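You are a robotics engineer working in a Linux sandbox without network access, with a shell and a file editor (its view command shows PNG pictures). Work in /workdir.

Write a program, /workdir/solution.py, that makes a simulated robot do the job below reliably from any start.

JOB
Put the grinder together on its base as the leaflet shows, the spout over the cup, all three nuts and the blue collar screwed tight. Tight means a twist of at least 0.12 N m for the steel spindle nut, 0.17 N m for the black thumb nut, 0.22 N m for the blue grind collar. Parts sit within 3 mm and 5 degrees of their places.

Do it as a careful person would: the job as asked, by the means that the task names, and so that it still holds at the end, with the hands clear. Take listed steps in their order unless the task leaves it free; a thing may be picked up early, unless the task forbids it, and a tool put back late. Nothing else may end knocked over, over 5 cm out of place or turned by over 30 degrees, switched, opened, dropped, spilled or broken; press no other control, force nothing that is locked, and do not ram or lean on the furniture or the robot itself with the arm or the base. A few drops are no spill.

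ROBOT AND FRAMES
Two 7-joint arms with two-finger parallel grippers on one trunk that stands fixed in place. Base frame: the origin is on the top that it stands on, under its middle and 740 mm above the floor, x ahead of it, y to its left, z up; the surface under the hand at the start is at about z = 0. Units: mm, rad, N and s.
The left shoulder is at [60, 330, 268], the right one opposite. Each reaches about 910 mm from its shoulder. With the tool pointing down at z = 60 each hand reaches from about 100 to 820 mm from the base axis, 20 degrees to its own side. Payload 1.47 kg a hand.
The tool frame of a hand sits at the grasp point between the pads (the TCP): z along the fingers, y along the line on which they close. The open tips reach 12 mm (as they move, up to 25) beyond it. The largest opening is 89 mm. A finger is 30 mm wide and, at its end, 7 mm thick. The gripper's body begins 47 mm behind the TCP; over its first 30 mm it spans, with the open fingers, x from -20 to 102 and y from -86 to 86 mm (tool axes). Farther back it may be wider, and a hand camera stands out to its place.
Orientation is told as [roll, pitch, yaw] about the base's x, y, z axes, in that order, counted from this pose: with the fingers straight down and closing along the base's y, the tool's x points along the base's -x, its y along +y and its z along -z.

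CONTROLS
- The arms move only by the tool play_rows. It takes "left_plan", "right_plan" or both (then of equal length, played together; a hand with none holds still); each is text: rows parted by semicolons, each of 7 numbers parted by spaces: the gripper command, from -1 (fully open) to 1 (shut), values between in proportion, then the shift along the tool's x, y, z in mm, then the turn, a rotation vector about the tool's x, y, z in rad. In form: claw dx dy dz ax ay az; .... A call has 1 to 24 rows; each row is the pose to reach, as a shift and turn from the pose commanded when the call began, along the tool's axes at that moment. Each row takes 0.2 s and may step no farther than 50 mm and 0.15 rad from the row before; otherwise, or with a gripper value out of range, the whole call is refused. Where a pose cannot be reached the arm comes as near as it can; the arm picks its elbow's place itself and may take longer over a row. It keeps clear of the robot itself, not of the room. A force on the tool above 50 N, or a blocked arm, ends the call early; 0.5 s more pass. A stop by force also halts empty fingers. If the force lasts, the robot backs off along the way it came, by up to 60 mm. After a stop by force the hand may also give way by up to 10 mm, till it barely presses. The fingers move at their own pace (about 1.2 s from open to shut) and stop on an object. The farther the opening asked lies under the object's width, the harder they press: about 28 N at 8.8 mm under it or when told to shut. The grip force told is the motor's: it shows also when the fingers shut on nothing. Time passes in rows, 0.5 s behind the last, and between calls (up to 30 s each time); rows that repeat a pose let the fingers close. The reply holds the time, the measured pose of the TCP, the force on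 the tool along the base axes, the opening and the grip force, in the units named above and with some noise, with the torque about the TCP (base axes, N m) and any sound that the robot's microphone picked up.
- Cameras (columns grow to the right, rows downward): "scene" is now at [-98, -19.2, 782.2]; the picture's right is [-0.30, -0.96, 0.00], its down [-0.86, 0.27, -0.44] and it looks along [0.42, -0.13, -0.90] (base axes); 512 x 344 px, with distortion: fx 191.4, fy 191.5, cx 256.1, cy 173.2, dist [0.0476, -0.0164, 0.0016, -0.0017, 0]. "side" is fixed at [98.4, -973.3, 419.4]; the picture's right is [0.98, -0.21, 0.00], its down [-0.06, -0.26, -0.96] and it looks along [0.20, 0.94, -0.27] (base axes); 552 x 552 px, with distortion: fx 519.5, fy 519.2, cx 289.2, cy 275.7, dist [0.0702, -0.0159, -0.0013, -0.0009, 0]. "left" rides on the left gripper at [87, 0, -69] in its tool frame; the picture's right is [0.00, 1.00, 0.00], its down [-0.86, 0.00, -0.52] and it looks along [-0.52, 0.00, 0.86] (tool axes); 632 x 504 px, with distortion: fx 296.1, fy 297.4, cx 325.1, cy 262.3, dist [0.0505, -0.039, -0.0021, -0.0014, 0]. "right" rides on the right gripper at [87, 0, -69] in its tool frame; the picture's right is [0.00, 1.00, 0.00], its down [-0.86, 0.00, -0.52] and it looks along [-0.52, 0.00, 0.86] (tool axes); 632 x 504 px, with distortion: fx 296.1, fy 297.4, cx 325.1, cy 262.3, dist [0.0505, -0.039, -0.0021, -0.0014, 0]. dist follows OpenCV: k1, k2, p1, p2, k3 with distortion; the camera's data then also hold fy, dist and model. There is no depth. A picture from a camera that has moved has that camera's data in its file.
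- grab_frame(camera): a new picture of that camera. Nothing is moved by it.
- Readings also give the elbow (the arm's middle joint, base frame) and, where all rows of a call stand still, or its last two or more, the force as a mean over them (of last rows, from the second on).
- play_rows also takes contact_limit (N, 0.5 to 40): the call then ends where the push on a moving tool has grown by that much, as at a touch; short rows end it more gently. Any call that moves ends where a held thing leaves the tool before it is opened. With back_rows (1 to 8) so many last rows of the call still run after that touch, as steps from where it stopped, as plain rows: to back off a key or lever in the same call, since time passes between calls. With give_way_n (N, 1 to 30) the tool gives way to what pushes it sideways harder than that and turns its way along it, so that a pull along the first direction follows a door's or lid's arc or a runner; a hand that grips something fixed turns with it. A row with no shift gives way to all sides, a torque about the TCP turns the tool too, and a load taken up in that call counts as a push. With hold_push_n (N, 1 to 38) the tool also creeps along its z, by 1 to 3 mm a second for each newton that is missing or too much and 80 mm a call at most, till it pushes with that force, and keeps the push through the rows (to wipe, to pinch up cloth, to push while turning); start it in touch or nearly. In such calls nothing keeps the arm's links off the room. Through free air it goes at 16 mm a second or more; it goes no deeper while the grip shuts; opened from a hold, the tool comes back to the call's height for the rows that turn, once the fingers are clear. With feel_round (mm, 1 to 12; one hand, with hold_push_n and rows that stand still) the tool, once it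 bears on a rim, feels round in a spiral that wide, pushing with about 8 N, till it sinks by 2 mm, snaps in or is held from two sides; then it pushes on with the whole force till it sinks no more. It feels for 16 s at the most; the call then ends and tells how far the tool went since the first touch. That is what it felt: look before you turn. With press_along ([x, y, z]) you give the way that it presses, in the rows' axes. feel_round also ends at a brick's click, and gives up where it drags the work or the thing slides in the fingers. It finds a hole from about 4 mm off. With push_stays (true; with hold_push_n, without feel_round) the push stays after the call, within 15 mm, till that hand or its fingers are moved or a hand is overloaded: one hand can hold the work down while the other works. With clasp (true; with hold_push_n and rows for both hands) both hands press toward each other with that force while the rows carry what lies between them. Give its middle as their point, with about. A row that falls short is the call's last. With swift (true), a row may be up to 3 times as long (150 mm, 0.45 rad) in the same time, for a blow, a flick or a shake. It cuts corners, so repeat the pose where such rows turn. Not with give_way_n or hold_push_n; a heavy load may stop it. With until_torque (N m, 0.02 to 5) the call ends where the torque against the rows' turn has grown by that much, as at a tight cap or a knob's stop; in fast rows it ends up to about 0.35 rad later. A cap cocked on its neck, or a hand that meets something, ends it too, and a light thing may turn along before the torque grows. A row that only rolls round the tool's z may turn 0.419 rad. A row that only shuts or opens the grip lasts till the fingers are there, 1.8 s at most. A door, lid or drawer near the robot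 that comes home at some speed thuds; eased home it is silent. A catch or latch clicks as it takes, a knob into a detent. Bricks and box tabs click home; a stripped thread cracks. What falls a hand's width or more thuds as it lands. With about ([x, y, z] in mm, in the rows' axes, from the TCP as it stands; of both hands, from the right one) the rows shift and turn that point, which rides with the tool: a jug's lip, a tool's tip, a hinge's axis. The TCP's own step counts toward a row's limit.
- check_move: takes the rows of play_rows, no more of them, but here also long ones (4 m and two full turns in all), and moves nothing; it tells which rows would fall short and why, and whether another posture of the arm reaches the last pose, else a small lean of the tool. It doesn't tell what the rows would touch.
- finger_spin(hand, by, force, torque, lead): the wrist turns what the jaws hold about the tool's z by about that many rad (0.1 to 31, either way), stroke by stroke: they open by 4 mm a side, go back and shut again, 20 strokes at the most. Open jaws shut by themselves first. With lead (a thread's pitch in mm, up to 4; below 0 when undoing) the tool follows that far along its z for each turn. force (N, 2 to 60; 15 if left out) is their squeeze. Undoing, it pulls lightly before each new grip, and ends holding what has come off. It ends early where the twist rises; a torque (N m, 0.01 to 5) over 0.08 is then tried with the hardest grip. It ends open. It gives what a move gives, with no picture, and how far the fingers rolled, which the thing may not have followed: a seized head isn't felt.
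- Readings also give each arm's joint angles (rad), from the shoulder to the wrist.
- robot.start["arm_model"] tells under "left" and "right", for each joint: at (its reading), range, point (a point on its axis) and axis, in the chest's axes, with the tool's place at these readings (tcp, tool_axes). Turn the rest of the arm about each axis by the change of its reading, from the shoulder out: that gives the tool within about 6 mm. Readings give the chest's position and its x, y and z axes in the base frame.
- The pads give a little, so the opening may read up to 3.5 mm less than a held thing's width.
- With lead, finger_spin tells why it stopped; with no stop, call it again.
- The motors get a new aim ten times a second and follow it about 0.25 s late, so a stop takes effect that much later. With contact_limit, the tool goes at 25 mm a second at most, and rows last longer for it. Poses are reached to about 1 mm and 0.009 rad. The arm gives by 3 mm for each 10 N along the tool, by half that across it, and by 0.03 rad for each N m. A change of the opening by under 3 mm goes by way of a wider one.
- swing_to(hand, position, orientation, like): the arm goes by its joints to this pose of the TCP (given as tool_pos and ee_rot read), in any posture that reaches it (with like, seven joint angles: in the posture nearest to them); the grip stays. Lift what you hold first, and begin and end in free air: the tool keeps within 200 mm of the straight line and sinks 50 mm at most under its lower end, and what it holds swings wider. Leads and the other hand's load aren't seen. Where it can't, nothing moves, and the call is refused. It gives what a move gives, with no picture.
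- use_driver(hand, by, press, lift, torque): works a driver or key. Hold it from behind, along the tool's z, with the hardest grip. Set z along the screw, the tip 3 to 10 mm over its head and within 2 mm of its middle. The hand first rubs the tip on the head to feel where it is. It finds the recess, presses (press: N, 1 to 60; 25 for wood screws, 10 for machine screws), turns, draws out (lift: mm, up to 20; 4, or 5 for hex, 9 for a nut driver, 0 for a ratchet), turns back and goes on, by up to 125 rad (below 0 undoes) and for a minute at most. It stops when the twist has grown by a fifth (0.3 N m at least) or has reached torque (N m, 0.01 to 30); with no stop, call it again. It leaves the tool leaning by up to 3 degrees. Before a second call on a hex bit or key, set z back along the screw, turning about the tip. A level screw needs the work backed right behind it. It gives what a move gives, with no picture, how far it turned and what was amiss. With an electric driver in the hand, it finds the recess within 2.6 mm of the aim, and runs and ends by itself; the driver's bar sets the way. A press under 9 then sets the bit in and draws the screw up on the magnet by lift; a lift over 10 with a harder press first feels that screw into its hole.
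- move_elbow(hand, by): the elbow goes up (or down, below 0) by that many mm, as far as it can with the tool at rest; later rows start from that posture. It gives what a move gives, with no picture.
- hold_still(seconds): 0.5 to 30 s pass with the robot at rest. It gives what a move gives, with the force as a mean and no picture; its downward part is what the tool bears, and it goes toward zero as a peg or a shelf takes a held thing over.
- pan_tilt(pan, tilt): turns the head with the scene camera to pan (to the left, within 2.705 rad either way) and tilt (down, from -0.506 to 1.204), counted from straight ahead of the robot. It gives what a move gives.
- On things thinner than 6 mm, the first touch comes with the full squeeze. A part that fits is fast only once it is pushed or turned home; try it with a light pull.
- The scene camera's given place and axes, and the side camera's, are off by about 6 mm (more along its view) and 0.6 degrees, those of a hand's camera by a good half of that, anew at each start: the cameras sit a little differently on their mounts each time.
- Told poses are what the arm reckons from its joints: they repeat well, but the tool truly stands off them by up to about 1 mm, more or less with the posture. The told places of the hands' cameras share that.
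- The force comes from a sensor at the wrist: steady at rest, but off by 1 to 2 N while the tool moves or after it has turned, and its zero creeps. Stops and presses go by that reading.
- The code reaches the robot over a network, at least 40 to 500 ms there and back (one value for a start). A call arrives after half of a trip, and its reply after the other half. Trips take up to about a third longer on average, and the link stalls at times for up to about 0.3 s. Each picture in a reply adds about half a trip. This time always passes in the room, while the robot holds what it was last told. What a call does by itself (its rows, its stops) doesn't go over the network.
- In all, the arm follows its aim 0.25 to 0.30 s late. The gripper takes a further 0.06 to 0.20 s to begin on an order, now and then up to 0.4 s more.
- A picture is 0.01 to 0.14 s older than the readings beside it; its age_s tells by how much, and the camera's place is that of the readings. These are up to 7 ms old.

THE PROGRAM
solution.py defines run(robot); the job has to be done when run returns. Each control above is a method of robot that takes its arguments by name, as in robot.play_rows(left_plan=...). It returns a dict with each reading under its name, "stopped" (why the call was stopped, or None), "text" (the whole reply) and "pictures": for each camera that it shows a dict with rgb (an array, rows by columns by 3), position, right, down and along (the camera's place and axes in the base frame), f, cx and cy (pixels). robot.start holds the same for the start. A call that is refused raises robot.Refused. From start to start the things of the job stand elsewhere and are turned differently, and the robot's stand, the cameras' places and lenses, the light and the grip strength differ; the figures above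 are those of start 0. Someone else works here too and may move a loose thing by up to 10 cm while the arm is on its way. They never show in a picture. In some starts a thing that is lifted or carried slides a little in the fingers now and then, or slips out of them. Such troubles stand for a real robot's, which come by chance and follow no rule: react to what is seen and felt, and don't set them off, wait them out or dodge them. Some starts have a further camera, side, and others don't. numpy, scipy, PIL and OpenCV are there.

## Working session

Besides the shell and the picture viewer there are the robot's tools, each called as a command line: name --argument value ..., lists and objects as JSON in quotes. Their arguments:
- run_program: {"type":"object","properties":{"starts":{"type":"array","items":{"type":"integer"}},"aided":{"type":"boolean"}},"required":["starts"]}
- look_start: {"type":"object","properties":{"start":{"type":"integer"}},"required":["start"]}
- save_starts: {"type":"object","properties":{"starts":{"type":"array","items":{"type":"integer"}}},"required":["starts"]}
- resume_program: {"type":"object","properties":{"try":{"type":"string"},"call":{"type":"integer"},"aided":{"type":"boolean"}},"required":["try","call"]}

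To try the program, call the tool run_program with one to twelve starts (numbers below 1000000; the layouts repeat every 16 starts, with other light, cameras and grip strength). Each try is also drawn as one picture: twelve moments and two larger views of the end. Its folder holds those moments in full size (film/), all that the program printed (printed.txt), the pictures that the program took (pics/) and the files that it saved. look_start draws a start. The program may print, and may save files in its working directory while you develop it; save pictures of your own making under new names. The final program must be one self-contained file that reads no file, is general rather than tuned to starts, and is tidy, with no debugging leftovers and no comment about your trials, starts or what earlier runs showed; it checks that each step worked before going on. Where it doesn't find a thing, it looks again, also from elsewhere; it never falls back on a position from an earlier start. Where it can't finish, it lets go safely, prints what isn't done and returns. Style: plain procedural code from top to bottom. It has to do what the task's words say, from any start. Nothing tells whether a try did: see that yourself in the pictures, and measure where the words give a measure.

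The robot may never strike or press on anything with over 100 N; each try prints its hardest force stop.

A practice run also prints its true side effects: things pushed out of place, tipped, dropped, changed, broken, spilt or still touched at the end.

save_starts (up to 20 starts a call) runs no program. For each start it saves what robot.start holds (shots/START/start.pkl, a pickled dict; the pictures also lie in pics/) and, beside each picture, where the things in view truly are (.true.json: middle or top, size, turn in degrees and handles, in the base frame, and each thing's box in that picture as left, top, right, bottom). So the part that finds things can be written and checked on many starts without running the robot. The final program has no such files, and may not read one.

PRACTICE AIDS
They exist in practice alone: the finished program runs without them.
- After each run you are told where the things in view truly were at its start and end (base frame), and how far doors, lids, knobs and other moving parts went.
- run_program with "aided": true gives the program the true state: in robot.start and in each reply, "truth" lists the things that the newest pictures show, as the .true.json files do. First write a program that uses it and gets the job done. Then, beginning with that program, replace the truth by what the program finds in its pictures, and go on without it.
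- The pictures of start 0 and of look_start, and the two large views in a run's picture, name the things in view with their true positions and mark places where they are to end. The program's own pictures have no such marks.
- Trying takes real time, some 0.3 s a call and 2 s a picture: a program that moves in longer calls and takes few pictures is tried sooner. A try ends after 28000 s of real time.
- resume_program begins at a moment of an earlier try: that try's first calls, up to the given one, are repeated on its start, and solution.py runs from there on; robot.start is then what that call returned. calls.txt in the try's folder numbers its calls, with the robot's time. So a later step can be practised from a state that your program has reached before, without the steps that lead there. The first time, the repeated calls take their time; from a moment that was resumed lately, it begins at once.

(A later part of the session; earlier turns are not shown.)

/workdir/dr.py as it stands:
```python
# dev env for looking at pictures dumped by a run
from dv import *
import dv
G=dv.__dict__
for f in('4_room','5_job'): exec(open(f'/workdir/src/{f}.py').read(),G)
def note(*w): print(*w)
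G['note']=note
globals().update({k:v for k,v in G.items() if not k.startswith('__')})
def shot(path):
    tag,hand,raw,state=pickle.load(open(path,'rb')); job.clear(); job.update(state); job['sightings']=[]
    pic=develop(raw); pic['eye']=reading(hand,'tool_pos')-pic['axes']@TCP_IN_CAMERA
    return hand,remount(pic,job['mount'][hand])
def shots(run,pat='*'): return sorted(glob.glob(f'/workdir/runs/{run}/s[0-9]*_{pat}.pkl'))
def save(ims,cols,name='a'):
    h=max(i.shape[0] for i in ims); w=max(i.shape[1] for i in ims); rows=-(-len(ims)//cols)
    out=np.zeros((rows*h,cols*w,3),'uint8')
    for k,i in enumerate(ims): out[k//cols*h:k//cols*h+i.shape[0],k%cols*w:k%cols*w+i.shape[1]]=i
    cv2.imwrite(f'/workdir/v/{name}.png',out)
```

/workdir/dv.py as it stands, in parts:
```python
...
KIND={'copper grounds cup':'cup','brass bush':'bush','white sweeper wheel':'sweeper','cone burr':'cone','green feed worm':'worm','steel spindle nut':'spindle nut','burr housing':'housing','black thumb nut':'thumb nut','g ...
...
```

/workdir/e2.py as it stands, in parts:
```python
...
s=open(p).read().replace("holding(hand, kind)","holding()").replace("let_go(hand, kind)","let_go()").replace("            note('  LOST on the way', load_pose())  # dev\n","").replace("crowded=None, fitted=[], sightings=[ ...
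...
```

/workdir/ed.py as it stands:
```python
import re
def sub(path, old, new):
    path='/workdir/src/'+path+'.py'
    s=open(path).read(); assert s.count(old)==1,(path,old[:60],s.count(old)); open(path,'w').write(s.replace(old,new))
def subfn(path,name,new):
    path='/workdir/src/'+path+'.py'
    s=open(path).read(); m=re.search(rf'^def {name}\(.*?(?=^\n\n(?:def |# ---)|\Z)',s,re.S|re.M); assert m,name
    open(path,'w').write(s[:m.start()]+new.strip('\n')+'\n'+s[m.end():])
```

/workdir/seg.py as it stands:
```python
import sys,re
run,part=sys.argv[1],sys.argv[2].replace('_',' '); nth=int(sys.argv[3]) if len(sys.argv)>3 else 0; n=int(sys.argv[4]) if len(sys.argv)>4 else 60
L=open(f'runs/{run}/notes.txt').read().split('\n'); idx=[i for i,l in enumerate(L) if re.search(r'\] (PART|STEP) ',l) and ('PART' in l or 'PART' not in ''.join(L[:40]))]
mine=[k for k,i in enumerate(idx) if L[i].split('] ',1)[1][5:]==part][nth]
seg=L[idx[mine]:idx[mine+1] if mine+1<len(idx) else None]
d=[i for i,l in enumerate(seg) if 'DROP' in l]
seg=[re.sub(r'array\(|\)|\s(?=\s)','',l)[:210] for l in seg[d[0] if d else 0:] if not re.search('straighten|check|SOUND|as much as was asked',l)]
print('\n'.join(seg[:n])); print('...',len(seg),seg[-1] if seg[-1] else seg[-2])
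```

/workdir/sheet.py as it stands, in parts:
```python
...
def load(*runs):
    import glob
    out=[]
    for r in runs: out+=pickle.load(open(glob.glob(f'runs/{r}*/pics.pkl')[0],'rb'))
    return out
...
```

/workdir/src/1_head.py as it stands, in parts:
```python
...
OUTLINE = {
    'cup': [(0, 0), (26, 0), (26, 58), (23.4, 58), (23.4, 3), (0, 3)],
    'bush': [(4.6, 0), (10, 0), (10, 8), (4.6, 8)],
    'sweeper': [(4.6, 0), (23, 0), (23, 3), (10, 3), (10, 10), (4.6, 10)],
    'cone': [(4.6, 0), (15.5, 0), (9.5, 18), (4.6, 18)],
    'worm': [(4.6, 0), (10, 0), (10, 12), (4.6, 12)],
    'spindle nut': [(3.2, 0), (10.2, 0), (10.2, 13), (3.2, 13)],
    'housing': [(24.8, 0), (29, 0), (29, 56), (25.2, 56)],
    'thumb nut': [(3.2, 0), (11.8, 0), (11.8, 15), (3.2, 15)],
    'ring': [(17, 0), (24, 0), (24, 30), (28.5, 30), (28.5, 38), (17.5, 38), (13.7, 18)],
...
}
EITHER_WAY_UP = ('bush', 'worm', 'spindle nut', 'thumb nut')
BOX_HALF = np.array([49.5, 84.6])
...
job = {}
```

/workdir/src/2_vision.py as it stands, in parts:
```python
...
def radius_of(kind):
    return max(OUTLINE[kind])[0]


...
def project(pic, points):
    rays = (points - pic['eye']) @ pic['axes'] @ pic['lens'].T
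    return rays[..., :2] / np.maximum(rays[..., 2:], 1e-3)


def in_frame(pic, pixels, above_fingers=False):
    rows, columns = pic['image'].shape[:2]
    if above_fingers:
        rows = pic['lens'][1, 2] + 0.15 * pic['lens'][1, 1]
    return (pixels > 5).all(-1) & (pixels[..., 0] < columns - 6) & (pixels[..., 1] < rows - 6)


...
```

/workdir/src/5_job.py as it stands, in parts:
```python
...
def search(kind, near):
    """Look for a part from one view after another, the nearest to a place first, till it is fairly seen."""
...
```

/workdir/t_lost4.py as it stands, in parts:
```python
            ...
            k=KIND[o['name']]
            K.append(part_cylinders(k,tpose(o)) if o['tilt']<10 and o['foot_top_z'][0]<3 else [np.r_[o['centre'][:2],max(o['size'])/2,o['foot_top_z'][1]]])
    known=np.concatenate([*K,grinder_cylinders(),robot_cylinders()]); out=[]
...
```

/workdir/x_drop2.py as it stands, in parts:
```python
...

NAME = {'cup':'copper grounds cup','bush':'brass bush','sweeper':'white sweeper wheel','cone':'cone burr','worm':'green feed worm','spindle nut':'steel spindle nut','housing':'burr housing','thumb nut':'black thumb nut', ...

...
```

```bash
cd /workdir; python3 seg.py 023_start2 thumb_nut 0 40; echo; python3 seg.py 023_start5 thumb_nut 0 40; echo;  python3 seg.py 023_start12 thumb_nut 0 30
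```

```text
[902] DROP thumb nut row 6 of 9 at [447.72 253.04 119.57] [-12.39 96.18] 
[903] LOST thumb nut between [472.48 385.32] [433.59 222.15]
[906] view [409.7 349.7 329.9 0.06 0.3 ] [([546., 375., 8.], 0, [-30., 252.], ([462., 261., 8.], 180, [ -8., 112.]]
[908] view [460.8 250.1 330.2 -0.2 -0. ] [([546., 375., 8.], 0, [-30., 252.], ([462., 261., 8.], 180, [ -8., 112.]]
[916] close [462.19 260.55] [(0.62, 'thumb nut', [-1.1, 0.9], 0, 0, (0.53, 'thumb nut', [-1.1, 0.9], 0, 0, (0.26, 'thumb nut', [30.3, -130.1], 8, 47]
[930] examined 0.41 [461.18 261.52 7.97] lean 0 lowest 0.5
[930] truth [([546.0, 375.0, 8.0], 0, ([462.0, 261.0, 8.0], 180]
[930] grip thumb nut left r 407 roll 1.0 tilt 0.0 room 9
[935] low [-0.07 0.04 32.9 ] dz -0.0 shift [-1.43 -0.16 -0. ] 0.51
[937] shut 24.2 [-0.07 0. 32.9 ] shift [-1.42 -0.06 -0. ] 0.0 0.48
[937] RECOVERED thumb nut [([546., 375., 8.], 0, [-30., 252.], ([462., 261., 8.], 180, [ -8., 112.]] 35
[937] STEP thumb nut
[941] base [0.28 0.21 0.02] 0.77
[941] slid 0.0 0.36 next 0.15 24.2
[943] slid -0.25 0.41 next 0.11 24.2
[946] above [0.2 0.2] 0.000750716974035992
[947] insert 0 [ 0.11 0.39 -2.05] [ 0.1 0.3 -0.1]
[967] stop finger_spin the grip shut on nothing
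[967] spin 2.269 2 foot [-0.54 -0.74 1.9 ] left 28.838160199393158 -0.0 [ 0.36 -0.11 -0.08 2.48 -0.02 0.77 0.38]
[972] stop play_rows stopped in row 2 (left hand: the held thing left the tool; the commanded pose is now the measured one
[996] twist [0.02, 0.01, 0.0, 0.01, 0.0, 0.0, 0.0, 0.0, 0.01, 0.01, 0.0, 0.01, 0.01, 0.01, 0.0, 0.0, 0.01, 0.0, 0.0, -0.01, 0.01, 0.0, 0.01, 0.01] zero 0.0 0.01
[999] stop finger_spin the jaws are shut, and hold nothing
[999] spin 0.0 0 foot [ 0.76 -0.34 2.2 ] left 28.838160199393158 -0.004 [ 0.4 -0.1 -0.12 2.48 -0.02 0.77 -0.48]
[1003] stop play_rows stopped in row 2 (left hand: the held thing left the tool; the commanded pose is now the measured one
[1028] twist [0.01, 0.01, 0.01, 0.01, 0.0, 0.01, 0.0, 0.0, 0.01, 0.0, 0.0, 0.0, -0.01, 0.0, 0.01, 0.0, 0.0, 0.0, 0.0, 0.0, 0.0, 0.0, 0.01, 0.0] zero 0.0 0.01
[1030] stop finger_spin the jaws are shut, and hold nothing
[1030] spin 0.0 0 foot [ 0.44 -0.97 2. ] left 28.838160199393158 0.0029999999999999996 [ 0.44 -0.11 -0.16 2.48 -0.02 0.76 -1.31]
[1037] stop play_rows stopped in row 2 (left hand: the held thing left the tool; the commanded pose is now the measured one
[1059] twist [0.0, 0.01, 0.01, 0.0, -0.01, 0.0, 0.0, 0.0, 0.0, 0.0, 0.0, 0.01, 0.0, 0.0, 0.0, 0.01, 0.01, 0.01, 0.0, 0.01, 0.0, 0.01, 0.0, 0.0] zero 0.01 0.02
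[1061] stop finger_spin the jaws are shut, and hold nothing
[1061] spin 0.0 0 foot [ 0.54 -0.34 1.8 ] left 28.838160199393158 -0.0 [ 0.48 -0.11 -0.2 2.48 -0.03 0.76 -2.14]
[1091] twist [0.0, 0.03, 0.02, 0.02, 0.02, 0.01, 0.02, 0.03, 0.01, 0.02, 0.01, 0.02, 0.02, 0.03, 0.03, 0.03, 0.0, 0.02, 0.02, 0.03, 0.03, 0.02, 0.03, 0.02] zero 0.02 0.03
[1093] stop finger_spin the jaws are shut, and hold nothing
[1093] spin 0.0 0 foot [ 0.44 -0.25 2. ] left 28.838160199393158 -0.002 [ 0.5 -0.11 -0.22 2.48 -0.04 0.77 -2.63]
[1097] stop play_rows stopped in row 1 (left hand: the force on the tool passed its limit at 50 N (the readings are from after the stop; the commanded pose is now the mea
[1122] twist [0.0, -0.01, 0.0, 0.0, -0.01, -0.01, -0.01, 0.0, 0.0, -0.01, 0.0, 0.0, 0.0, 0.01, 0.0, 0.0, 0.0, 0.0, -0.01, 0.0, 0.0, 0.0, 0.01, 0.0] zero 0.01 0.02
[1125] stop finger_spin the jaws are shut, and hold nothing
[1125] spin 0.0 0 foot [0.21 0.06 3.1 ] left 28.838160199393158 0.003 [ 0.48 -0.11 -0.21 2.48 -0.03 0.77 -2.66]
[1130] stop play_rows stopped in row 2 (left hand: the held thing left the tool; the commanded pose is now the measured one
[1131] stop play_rows stopped in row 2 (left hand: the held thing left the tool; the commanded pose is now the measured one
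... 51 [1221] FAILED thumb nut the thumb nut does not come tight

[1109] DROP thumb nut row 1 of 16 at [328.01 290.07 89.52] [-20.33 390.73] 
[1110] LOST thumb nut between [328. 290.] [369.41 199.49]
[1112] view [355.8 268.3 330.3 -0.21 0. ] [([230., 336., 8.], 0, [-118., 437.], ([371., 305., 8.], 180, [ 23., 406.]]
[1115] view [379.5 210.3 329.4 -0.36 0. ] [([230., 336., 8.], 0, [-118., 437.], ([371., 305., 8.], 180, [ 23., 406.]]
[1119] close [371.41 304.05] [(0.74, 'thumb nut', [0.6, 0.3], 0, 0, (0.62, 'thumb nut', [0.6, 0.3], 0, 0, (0.3, 'hopper', [4.2, -0.5], 0, 0]
[1136] examined 0.57 [371.72 304.59 5.15] lean 0 lowest -2.3
[1136] truth [([230.0, 336.0, 8.0], 0, ([371.0, 305.0, 8.0], 180]
[1136] grip thumb nut left r 313 roll 0.0 tilt 0.0 room 95
[1143] low [-0.03 -0.41 32.6 ] dz -0.3 shift [-0.52 0.63 0.01] 0.51
[1144] shut 23.8 [-0.03 -0. 32.7 ] shift [-0.72 -0.16 0. ] 0.0 0.54
[1144] RECOVERED thumb nut [([230., 336., 8.], 0, [-118., 437.], ([371., 305., 8.], 180, [ 23., 406.]] 36
[1144] STEP thumb nut
[1149] base [ 0. -0.5 -0.02] 0.78
[1149] slid 0.0 0.58 next 0.15 23.8
[1151] slid 0.0 0.67 next 0.09 23.8
[1154] above [0.3 0.01] 0.17543009459386227
[1155] insert 0 [-0.1 -0.02 -2.4 ] [ 0. 0. -0.1]
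[1176] stop finger_spin the grip shut on nothing
[1176] spin 3.665 2 foot [-0.35 1.11 2.7 ] left 25.2507751433434 -0.002 [ 0.5 0.13 0.4 2.21 -0.07 0.81 0.42]
[1184] stop play_rows stopped in row 2 (left hand: the held thing left the tool; the commanded pose is now the measured one
[1204] twist [0.03, -0.02, 0.03, 0.02, 0.0, -0.01, 0.0, 0.01, 0.0, -0.01, 0.0, -0.01, 0.0, 0.0, 0.0, 0.0, 0.0, 0.0, 0.0, 0.0, 0.01, 0.0, -0.01, 0.0] zero 0.0 -0.01
[1207] stop finger_spin the jaws are shut, and hold nothing
[1207] spin 0.0 0 foot [ 0.37 -1.71 2.7 ] left 25.2507751433434 0.0020000000000000005 [ 0.44 0.14 0.47 2.2 -0.08 0.81 -0.41]
[1212] stop play_rows stopped in row 2 (left hand: the held thing left the tool; the commanded pose is now the measured one
[1234] twist [0.0, 0.01, -0.01, -0.01, -0.01, -0.01, 0.0, -0.01, -0.01, -0.01, 0.0, -0.01, -0.01, -0.01, -0.01, -0.02, -0.02, -0.01, -0.01, -0.01, 0.0, -0.01, -0.01, -0.01] zero 0.0 -0.02
[1237] stop finger_spin the jaws are shut, and hold nothing
[1237] spin 0.0 0 foot [-0.15 -1.47 2.9 ] left 25.2507751433434 -0.003 [ 0.38 0.14 0.54 2.21 -0.11 0.81 -1.22]
[1241] stop play_rows stopped in row 2 (left hand: the held thing left the tool; the commanded pose is now the measured one
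[1265] twist [0.0, 0.0, 0.0, -0.01, 0.0, 0.0, 0.01, 0.01, 0.0, -0.01, 0.0, 0.0, 0.0, 0.01, 0.0, 0.0, 0.0, 0.0, 0.0, 0.0, 0.0, -0.01, 0.0, 0.0] zero -0.01 -0.02
[1268] stop finger_spin the jaws are shut, and hold nothing
[1268] spin 0.0 0 foot [ 0.52 -0.69 2.8 ] left 25.2507751433434 -0.0020000000000000005 [ 0.3 0.15 0.61 2.21 -0.12 0.81 -2.06]
[1273] stop play_rows stopped in row 2 (left hand: the held thing left the tool; the commanded pose is now the measured one
[1296] twist [0.01, -0.01, 0.0, -0.01, 0.0, 0.0, -0.02, -0.01, 0.0, -0.01, -0.01, -0.01, -0.01, -0.01, -0.01, -0.02, -0.01, -0.01, -0.01, 0.0, 0.0, -0.01, -0.01, -0.01] zero -0.01 -0.01
[1299] stop finger_spin the jaws are shut, and hold nothing
[1299] spin 0.0 0 foot [-0.15 -0.59 2.9 ] left 25.2507751433434 -0.002 [ 0.25 0.15 0.66 2.21 -0.13 0.81 -2.63]
[1302] stop play_rows stopped in row 1 (left hand: the force on the tool passed its limit at 50 N (the readings are from after the stop; the commanded pose is now the mea
[1328] twist [-0.01, -0.01, 0.0, -0.01, 0.0, 0.0, 0.0, -0.01, -0.01, 0.0, -0.01, -0.01, 0.0, -0.01, -0.01, -0.01, -0.01, -0.01, -0.01, 0.0, -0.01, -0.01, -0.01, -0.02] zero -0.01 -0.01
[1330] stop finger_spin the jaws are shut, and hold nothing
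[1330] spin 0.0 0 foot [ 0.47 -0.28 3. ] left 25.2507751433434 -0.005000000000000001 [ 0.25 0.15 0.66 2.21 -0.14 0.81 -2.63]
[1335] stop play_rows stopped in row 2 (left hand: the held thing left the tool; the commanded pose is now the measured one
... 50 [1425] FAILED thumb nut the thumb nut does not come tight

[924] DROP thumb nut row 5 of 7 at [313.83 19.01 154.26] [13.48 69.23] 
[925] LOST thumb nut between [408.08 53.61] [300.17 15.61]
[928] view [345.3 82.2 330.3 -0.72 0.3 ] [([336., 21., 90.], 90, [36., 71.], ([273., 134., 8.], 0, [-28., 184.]]
[931] view [285.9 64.5 329.9 -0.86 0.3 ] [([336., 21., 90.], 90, [36., 71.], ([273., 134., 8.], 0, [-28., 184.]]
[935] close [339.83 24.27] [(0.77, 'thumb nut', [-66.0, 110.3], 0, 0, (0.72, 'thumb nut', [-66.0, 110.3], 0, 0, (0.59, 'thumb nut', [-3.0, -2.4], 90, 91]
[949] examined 0.48 [336.5 21.69 88.1 ] lean 89 lowest 76.2
[949] truth [([336.0, 21.0, 90.0], 90, ([273.0, 134.0, 8.0], 0]
[949] grip thumb nut left r 419 roll 0.8 tilt 0.0 room 0
[955] low [-1.35 -0.36 15.1 ] dz 0.1 shift [-2.08 0.94 0.01] 0.47
[957] shut 22.7 [-1.36 -0.46 15.4 ] shift [-1.62 0.22 0. ] -0.7 0.61
[967] set down [300.81 180.5 24.68 0.69 1.3 ] [-0.01 0.3 6.32 -0. -0. ] 22.7
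[976] close [273.87 134.59] [(0.79, 'thumb nut', [-1.2, 0.1], 0, 0, (0.72, 'thumb nut', [-1.2, 0.1], 0, 0, (0.69, 'thumb nut', [36.5, 54.5], 0, 0, (0.6, 'thumb nut', [36.5, 54.5], 0, 0]
[996] examined 0.67 [272.74 134.7 6.96] lean 0 lowest -0.5
[996] truth [([310.0, 190.0, 8.0], 0, ([273.0, 134.0, 8.0], 0]
[996] grip thumb nut left r 289 roll 0.4 tilt 0.0 room 18
[1003] low [-0.81 -0.03 33.2 ] dz 0.3 shift [0.35 0.16 0. ] 0.6
[1005] shut 24.0 [-0.81 -0. 33.3 ] shift [ 0.27 -0.17 0. ] 0.0 0.64
[1005] RECOVERED thumb nut [([336., 21., 90.], 90, [36., 71.], ([273., 134., 8.], 0, [-28., 184.]] 81
[1005] STEP thumb nut
[1008] base [-0.28 0.37 0.05] 0.82
[1008] slid 0.0 0.79 next 0.14 24.0
[1010] slid 0.0 0.71 next 0.19 24.0
[1010] above [-0.28 0.04] 0.07881530010117706
[1012] insert 0 [-0.18 -0.33 -0.2 ] [ 0.2 -0.3 0.2]
[1075] spin 19.373 7 foot [ 1.04 -0.74 -3.29] left 23.333878093519605 -0.007000000000000002 [ 0.7 -0.09 0.21 2.48 0.04 0.74 -2.8 ]
[1138] spin 16.581 6 foot [ 1.55 -0.83 -5.69] left 6.752878093519605 -0.008000000000000002 [ 0.64 -0.09 0.27 2.48 0.05 0.73 -2.69]
[1164] stop finger_spin the twist at the wrist rose to the torque asked for
[1164] spin 1.78 3 foot [-0.52 0.56 -6.49] left 4.972878093519604 -0.003 [ 0.49 -0.08 0.42 2.47 0.06 0.75 0.21]
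[1170] twist [0.23] zero 0.0 0.0
[1174] base [-0.01 -0.31 -0.06] 0.82
... 31 [1174] placed [ 0.59 -0.04] 0.66
```

```bash
cd /workdir; cat > t_inv.py <<'E'
from dr import *
import sys,collections
K=sys.argv[1].replace('_',' ')
name={v:k for k,v in KIND.items()}[K]
out={0:[],180:[]}
for p in sorted(glob.glob(f'runs/023_*/s*_*{K.replace(" ","_")}.pkl')+glob.glob(f'runs/019_*/s*_fallen_{K.replace(" ","_")}.pkl')):
    tag=os.path.basename(p)[5:].split('_')[0]
    if tag not in sys.argv[2].split(','): continue
    hand,pic=shot(p)
    T=[t for t in job.get('truth',[]) if t['name']==name and t['foot_top_z'][0]<3 and (t['tilt']<3 or t['tilt']>177)]
    T=[t for t in T if np.linalg.norm(np.array(t['centre'])-pic['eye'])<230 and in_frame(pic,project(pic,np.array(t['centre'])))]
    if not T: continue
    t=T[0]; out[180*(t['tilt']>90)].append((p,pic,t))
ims=[]
for k in (0,180):
    L=out[k]; print(k,len(L)); L=L[::max(1,len(L)//8)][:8]
    row=[]
    for p,pic,t in L:
        c=np.array(t['centre']); u=project(pic,c); s=296*radius_of(K)/np.linalg.norm(c-pic['eye'])*1.7; kk=150/s
        im=cv2.warpAffine(pic['image'][...,::-1],np.array([[kk,0,150-kk*u[0]],[0,kk,150-kk*u[1]]]),(300,300),flags=cv2.INTER_CUBIC)
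        im=(255*(im/255.)**.6).astype('uint8'); cv2.putText(im,f'{k} {p[9:24]}',(2,12),0,.45,(0,0,255)); row.append(im)
    ims+=row+[np.zeros((300,300,3),'uint8')]*(-len(row)%4)
save(ims,4)
E
python3 t_inv.py thumb_nut close,low,fallen
```

```text
0 35
180 28
```

View /workdir/v/a.png

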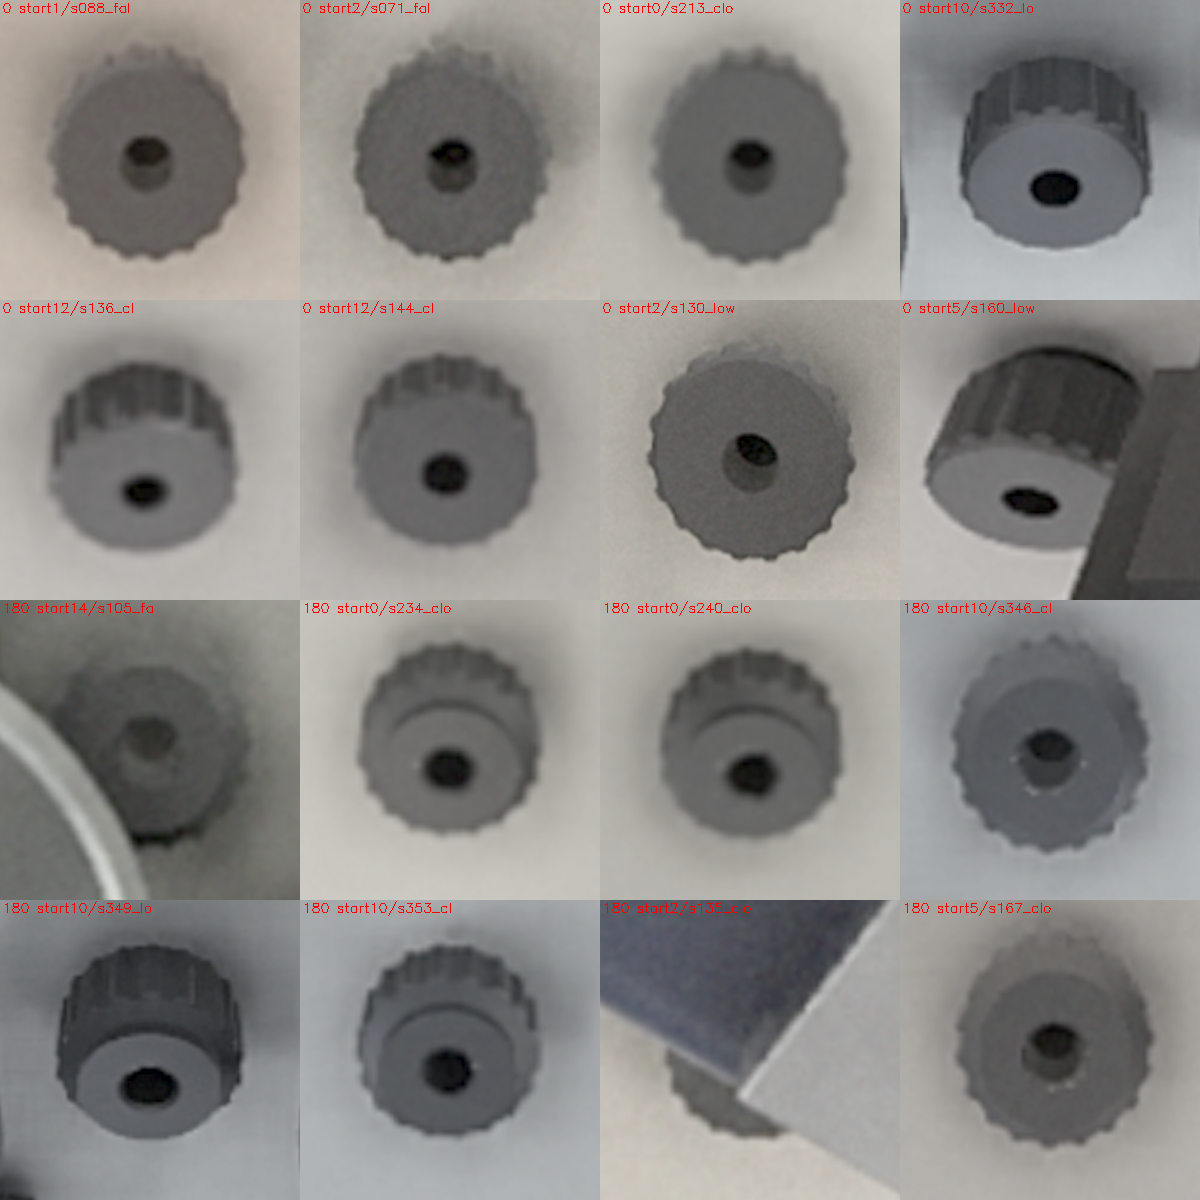

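```bash
cd /workdir; for k in spindle_nut bush worm; do sed 's/\/\/8)\]\[:8\]/\/\/4)][:4]/' t_inv.py > t_inv4.py; python3 t_inv4.py $k close,low,fallen; cp v/a.png v/$k.png; done; python3 -c "
import cv2,numpy as np
cv2.imwrite('v/a.png',cv2.resize(np.vstack([cv2.imread(f'v/{k}.png') for k in ('spindle_nut','bush','worm')]),None,fx=.8,fy=.8,interpolation=cv2.INTER_AREA))"
```

```text
0 23
180 2
0 25
180 9
0 25
180 12
```

View /workdir/v/a.png

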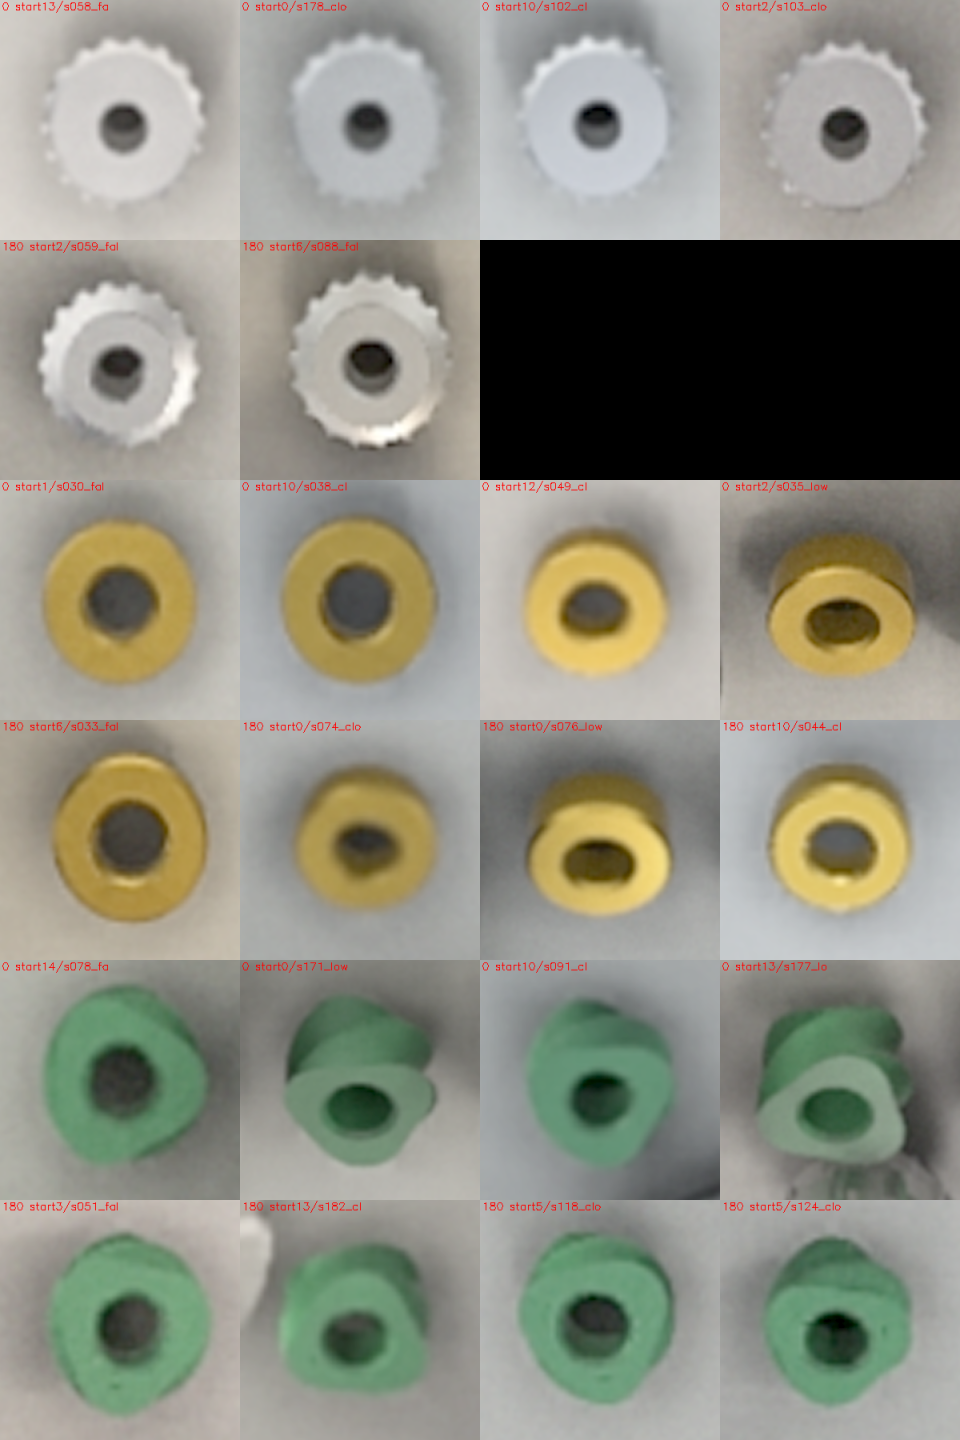

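```bash
cd /workdir; cat > t_ly.py <<'E'
from dr import *
import sys
ims=[]
OUTLINE['thumb nut']=[(3.2,0),(8.7,0),(8.7,1),(11.8,3.5),(11.8,15),(3.2,15)]
for K in ('thumb nut','spindle nut'):
  name={v:k for k,v in KIND.items()}[K]; L=[]
  for p in sorted(glob.glob(f'runs/023_*/s*_*{K.replace(" ","_")}.pkl')+glob.glob(f'runs/019_*/s*_fallen_{K.replace(" ","_")}.pkl')):
    hand,pic=shot(p)
    T=[t for t in job.get('truth',[]) if t['name']==name and 60<t['tilt']<120]
    T=[t for t in T if np.linalg.norm(np.array(t['centre'])-pic['eye'])<230 and in_frame(pic,project(pic,np.array(t['centre'])))]
    if T: L.append((p,pic,T[0]))
  print(K,len(L)); L.sort(key=lambda l:np.linalg.norm(np.array(l[2]['centre'])-l[1]['eye']))
  for p,pic,t in L[:12]:
        c=np.array(t['centre']); u=project(pic,c); s=296*radius_of(K)/np.linalg.norm(c-pic['eye'])*1.7; kk=150/s
        im=cv2.warpAffine(pic['image'][...,::-1],np.array([[kk,0,150-kk*u[0]],[0,kk,150-kk*u[1]]]),(300,300),flags=cv2.INTER_CUBIC)
        im=(255*(im/255.)**.6).astype('uint8'); cv2.putText(im,f'{t["tilt"]} {p[9:24]}',(2,12),0,.45,(0,0,255)); ims.append(im)
save(ims,4)
E
python3 t_ly.py
```

```text
thumb nut 44
spindle nut 0
```

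View /workdir/v/a.png

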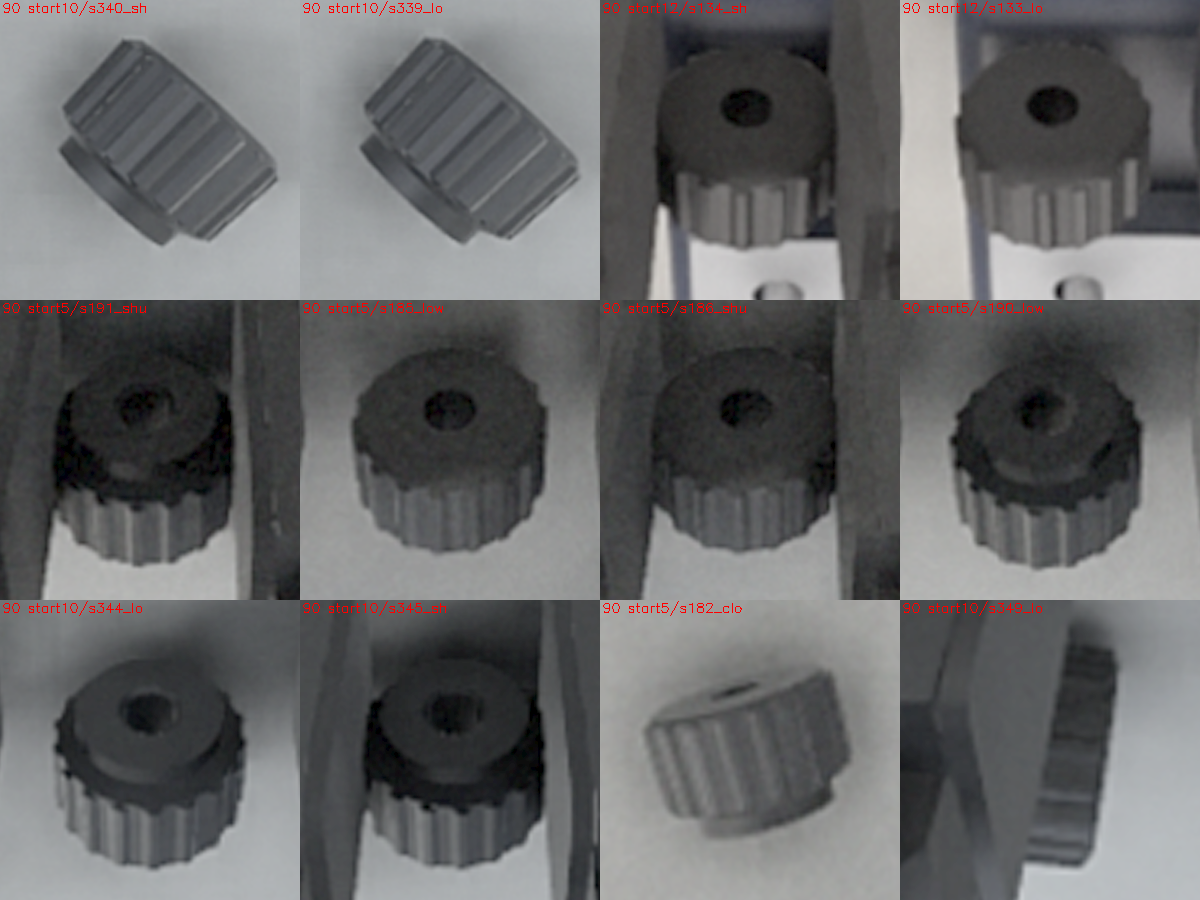

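```bash
cd /workdir; cat > e26.py <<'E'
from ed import *
sub('1_head',"'spindle nut': [(3.2, 0), (10.2, 0), (10.2, 13), (3.2, 13)],","'spindle nut': [(3.2, 0), (7.2, 0), (7.2, 3), (10.2, 3), (10.2, 13), (3.2, 13)],")
sub('1_head',"'thumb nut': [(3.2, 0), (11.8, 0), (11.8, 15), (3.2, 15)],","'thumb nut': [(3.2, 0), (8.7, 0), (8.7, 3), (11.8, 3), (11.8, 15), (3.2, 15)],")
sub('1_head',"EITHER_WAY_UP = ('bush', 'worm', 'spindle nut', 'thumb nut')","EITHER_WAY_UP = ('bush', 'worm')")
E
python3 e26.py
cat > mk_ex.py <<'E'
from dr import *
import re
NAME={v:k for k,v in KIND.items()}
E=[]
for run in sorted(glob.glob('runs/023_*')):
    if 'start13' in run and 0: continue
    L=open(run+'/notes.txt').read().split('\n'); ex=[]; near=None
    for l in L:
        m=re.search(r'close \[\s*(\S+)\s+(\S+)\s*\]',l)
        if m: near=np.array([float(m[1]),float(m[2])])
        m=re.search(r'examined (\S+) \[(.*?)\] lean (\S+)',l)
        if m: ex.append((near,float(m[1]),np.array(m[2].split(),float),int(m[3])))
    P=[]
    for p in shots(os.path.basename(run),'close*'):
        st=pickle.load(open(p,'rb'))[3]; kind=os.path.basename(p)[11 if p.split('/')[-1][4]=='_' else 12:-4].replace('_',' ')
        if kind in st['fallen']: P.append((int(re.search(r'/s(\d+)_',p)[1]),p,kind,st.get('truth',[])))
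    P.sort(key=lambda r:r[0]); assert len(P)==3*len(ex),(run,len(P),len(ex))
    for k,e in enumerate(ex):
        tri=P[3*k:3*k+3]; kind=tri[0][2]
        T=[t for r in tri for t in r[3] if t['name']==NAME[kind] and np.linalg.norm(np.array(t['centre'][:2])-e[0])<30]
        E.append(dict(paths=[r[1] for r in tri],kind=kind,near=e[0],merit=e[1],centre=e[2],lean=e[3],truth=T[-1] if T else None,hastruth=any(r[3] for r in tri)))
pickle.dump(E,open('ex23.pkl','wb'))
import collections
for kind in NAME:
    M=[e for e in E if e['kind']==kind and e['hastruth']]
    print(kind.ljust(12),'T',[(e['merit'],e['lean'],e['truth']['tilt'],round(float(np.linalg.norm(e['centre']-e['truth']['centre'])))) for e in M if e['truth']][:40])
    print(' '*12,'F',sorted([e['merit'] for e in M if not e['truth']])[::-1][:25])
E
python3 mk_ex.py
```

```text
cup          T [(0.54, 89, 90, 1), (0.66, 180, 180, 1), (0.68, 180, 180, 2), (0.53, 91, 90, 1), (0.66, 180, 180, 2), (0.56, 91, 90, 1), (0.62, 180, 180, 2), (0.76, 0, 0, 0), (0.84, 0, 0, 0), (0.56, 89, 90, 1), (0.75, 0, 0, 1), (0.78, 0, 0, 1), (0.79, 0, 0, 1), (0.79, 0, 0, 2)]
             F []
bush         T [(0.69, 0, 180, 2), (0.69, 0, 180, 1), (0.54, 30, 32, 1), (0.69, 0, 0, 1), (0.02, 53, 90, 6), (0.2, 86, 90, 1), (0.69, 0, 0, 1), (0.75, 0, 0, 1)]
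             F []
sweeper      T [(0.62, 0, 0, 0), (0.67, 0, 0, 1), (0.67, 0, 0, 0), (0.65, 0, 0, 0), (0.82, 180, 180, 0), (0.67, 0, 0, 0), (0.6, 0, 0, 1), (0.72, 0, 0, 1)]
             F []
cone         T [(0.62, 0, 0, 1), (0.6, 0, 0, 0), (0.6, 0, 0, 1), (0.56, 0, 0, 1), (0.58, 0, 0, 1), (0.57, 0, 0, 1), (0.56, 0, 0, 1), (0.57, 0, 0, 1), (0.57, 0, 0, 0), (0.54, 0, 0, 1), (0.61, 0, 0, 1), (0.6, 0, 0, 2), (0.45, 0, 0, 1), (0.67, 180, 180, 1), (0.6, 180, 180, 1), (0.58, 180, 180, 1), (0.64, 180, 180, 1), (0.59, 0, 0, 0), (0.42, 119, 119, 1), (0.39, 180, 119, 10), (0.39, 117, 119, 3), (0.48, 90, 90, 2), (0.64, 0, 0, 1)]
             F [0.62, 0.6, 0.6, 0.59, 0.58, 0.47, 0.36, 0.26, 0.25, 0.24, 0.23]
worm         T [(0.46, 29, 90, 3), (0.49, 72, 90, 2), (0.65, 0, 0, 1), (0.64, 0, 0, 1), (0.56, 0, 0, 2), (0.64, 0, 180, 1), (0.49, 93, 90, 1), (0.62, 0, 0, 1), (0.67, 0, 180, 1)]
             F []
spindle nut  T [(0.55, 0, 0, 2), (0.59, 0, 0, 2), (0.61, 0, 0, 1), (0.59, 0, 0, 1)]
             F [0.38, 0.38, 0.36, 0.36, 0.35, 0.35, 0.32, 0.32, 0.32, 0.32, 0.32, 0.32, 0.31, 0.31, 0.3, 0.28, 0.27, 0.27, 0.27, 0.27, 0.27, 0.26, 0.25, 0.25, 0.25]
housing      T [(0.42, 91, 90, 19), (0.43, 91, 90, 20), (0.42, 91, 90, 22), (0.41, 91, 90, 18), (0.69, 0, 0, 21), (0.76, 0, 0, 22), (0.71, 0, 0, 21), (0.73, 0, 0, 22)]
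             F []
thumb nut    T [(0.48, 0, 0, 2), (0.59, 0, 180, 1), (0.55, 0, 180, 1), (0.54, 89, 90, 1), (0.53, 91, 90, 1), (0.59, 0, 180, 1), (0.59, 0, 180, 1), (0.53, 0, 180, 4), (0.48, 89, 90, 2), (0.67, 0, 0, 1), (0.68, 0, 0, 1), (0.47, 0, 0, 2), (0.51, 0, 0, 2), (0.45, 0, 0, 2), (0.52, 0, 0, 1), (0.41, 0, 180, 1), (0.57, 0, 180, 3), (0.49, 89, 90, 1), (0.47, 86, 90, 1), (0.52, 0, 180, 1)]
             F [0.37, 0.34, 0.33, 0.31, 0.3, 0.29, 0.29, 0.28, 0.28, 0.28, 0.28, 0.28, 0.27, 0.27, 0.26, 0.25, 0.25, 0.25, 0.24, 0.24, 0.24, 0.23, 0.22, 0.22, 0.21]
ring         T [(0.44, 180, 170, 7), (0.57, 82, 82, 0), (0.69, 0, 0, 0), (0.69, 0, 0, 0), (0.74, 0, 0, 0), (0.63, 0, 0, 2), (0.35, 91, 82, 6), (0.34, 180, 82, 8), (0.53, 82, 82, 1), (0.68, 0, 0, 1), (0.67, 0, 0, 1)]
             F [0.31]
collar       T [(0.66, 180, 180, 1), (0.68, 180, 180, 1), (0.7, 180, 180, 0), (0.69, 180, 180, 0), (0.71, 180, 180, 1), (0.71, 180, 180, 1), (0.69, 180, 180, 1), (0.69, 180, 180, 1), (0.68, 180, 180, 1), (0.61, 20, 20, 1), (0.75, 0, 0, 1), (0.66, 180, 180, 2), (0.72, 180, 180, 1), (0.7, 180, 180, 0), (0.72, 180, 180, 1), (0.65, 180, 180, 1), (0.69, 180, 180, 1), (0.7, 180, 180, 0), (0.69, 180, 180, 1), (0.71, 180, 180, 0), (0.72, 180, 180, 0), (0.62, 180, 180, 1), (0.67, 180, 180, 0), (0.69, 180, 180, 1), (0.7, 180, 180, 0), (0.7, 180, 180, 1), (0.69, 180, 180, 1), (0.69, 180, 180, 1), (0.65, 180, 180, 0), (0.68, 180, 180, 0), (0.63, 180, 180, 0), (0.72, 0, 0, 1)]
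             F [0.66, 0.22, 0.07, 0.03, 0.03, 0.03, 0.03, 0.03, 0.02, 0.02, 0.02, 0.02, 0.02, 0.02, 0.02, 0.02, 0.02, 0.02, 0.02]
seal         T [(0.59, 38, 38, 1), (0.83, 0, 0, 1), (0.74, 23, 24, 0), (0.88, 0, 0, 1), (0.84, 0, 0, 1), (0.74, 180, 180, 1), (0.83, 0, 0, 1)]
             F [0.03]
hopper       T [(0.23, 88, 90, 9), (0.31, 69, 69, 1), (0.29, 112, 69, 14), (0.51, 0, 0, 1), (0.29, 69, 69, 2), (0.4, 0, 0, 1), (0.28, 73, 69, 10), (0.38, 69, 69, 1), (0.56, 0, 0, 1)]
             F [0.32, 0.32, 0.31, 0.31, 0.3, 0.29, 0.29, 0.29, 0.29, 0.28, 0.27, 0.27, 0.26, 0.26, 0.25, 0.25, 0.25, 0.25, 0.25, 0.25, 0.25, 0.24, 0.24, 0.24, 0.24]
guard        T [(0.76, 0, 0, 1), (0.66, 21, 21, 1), (0.79, 0, 0, 2), (0.73, 0, 0, 1), (0.77, 0, 0, 1), (0.58, 132, 133, 2), (0.59, 132, 133, 1), (0.79, 0, 0, 2)]
             F []
lid          T [(0.66, 0, 0, 1), (0.64, 0, 0, 1), (0.59, 180, 180, 1), (0.69, 0, 0, 1), (0.73, 0, 0, 1)]
             F [0.4, 0.38, 0.29, 0.29, 0.26, 0.25, 0.24, 0.23, 0.22, 0.22, 0.21, 0.21, 0.2, 0.2, 0.17, 0.16, 0.16, 0.15, 0.15, 0.15, 0.15, 0.14, 0.13, 0.13, 0.13]
```

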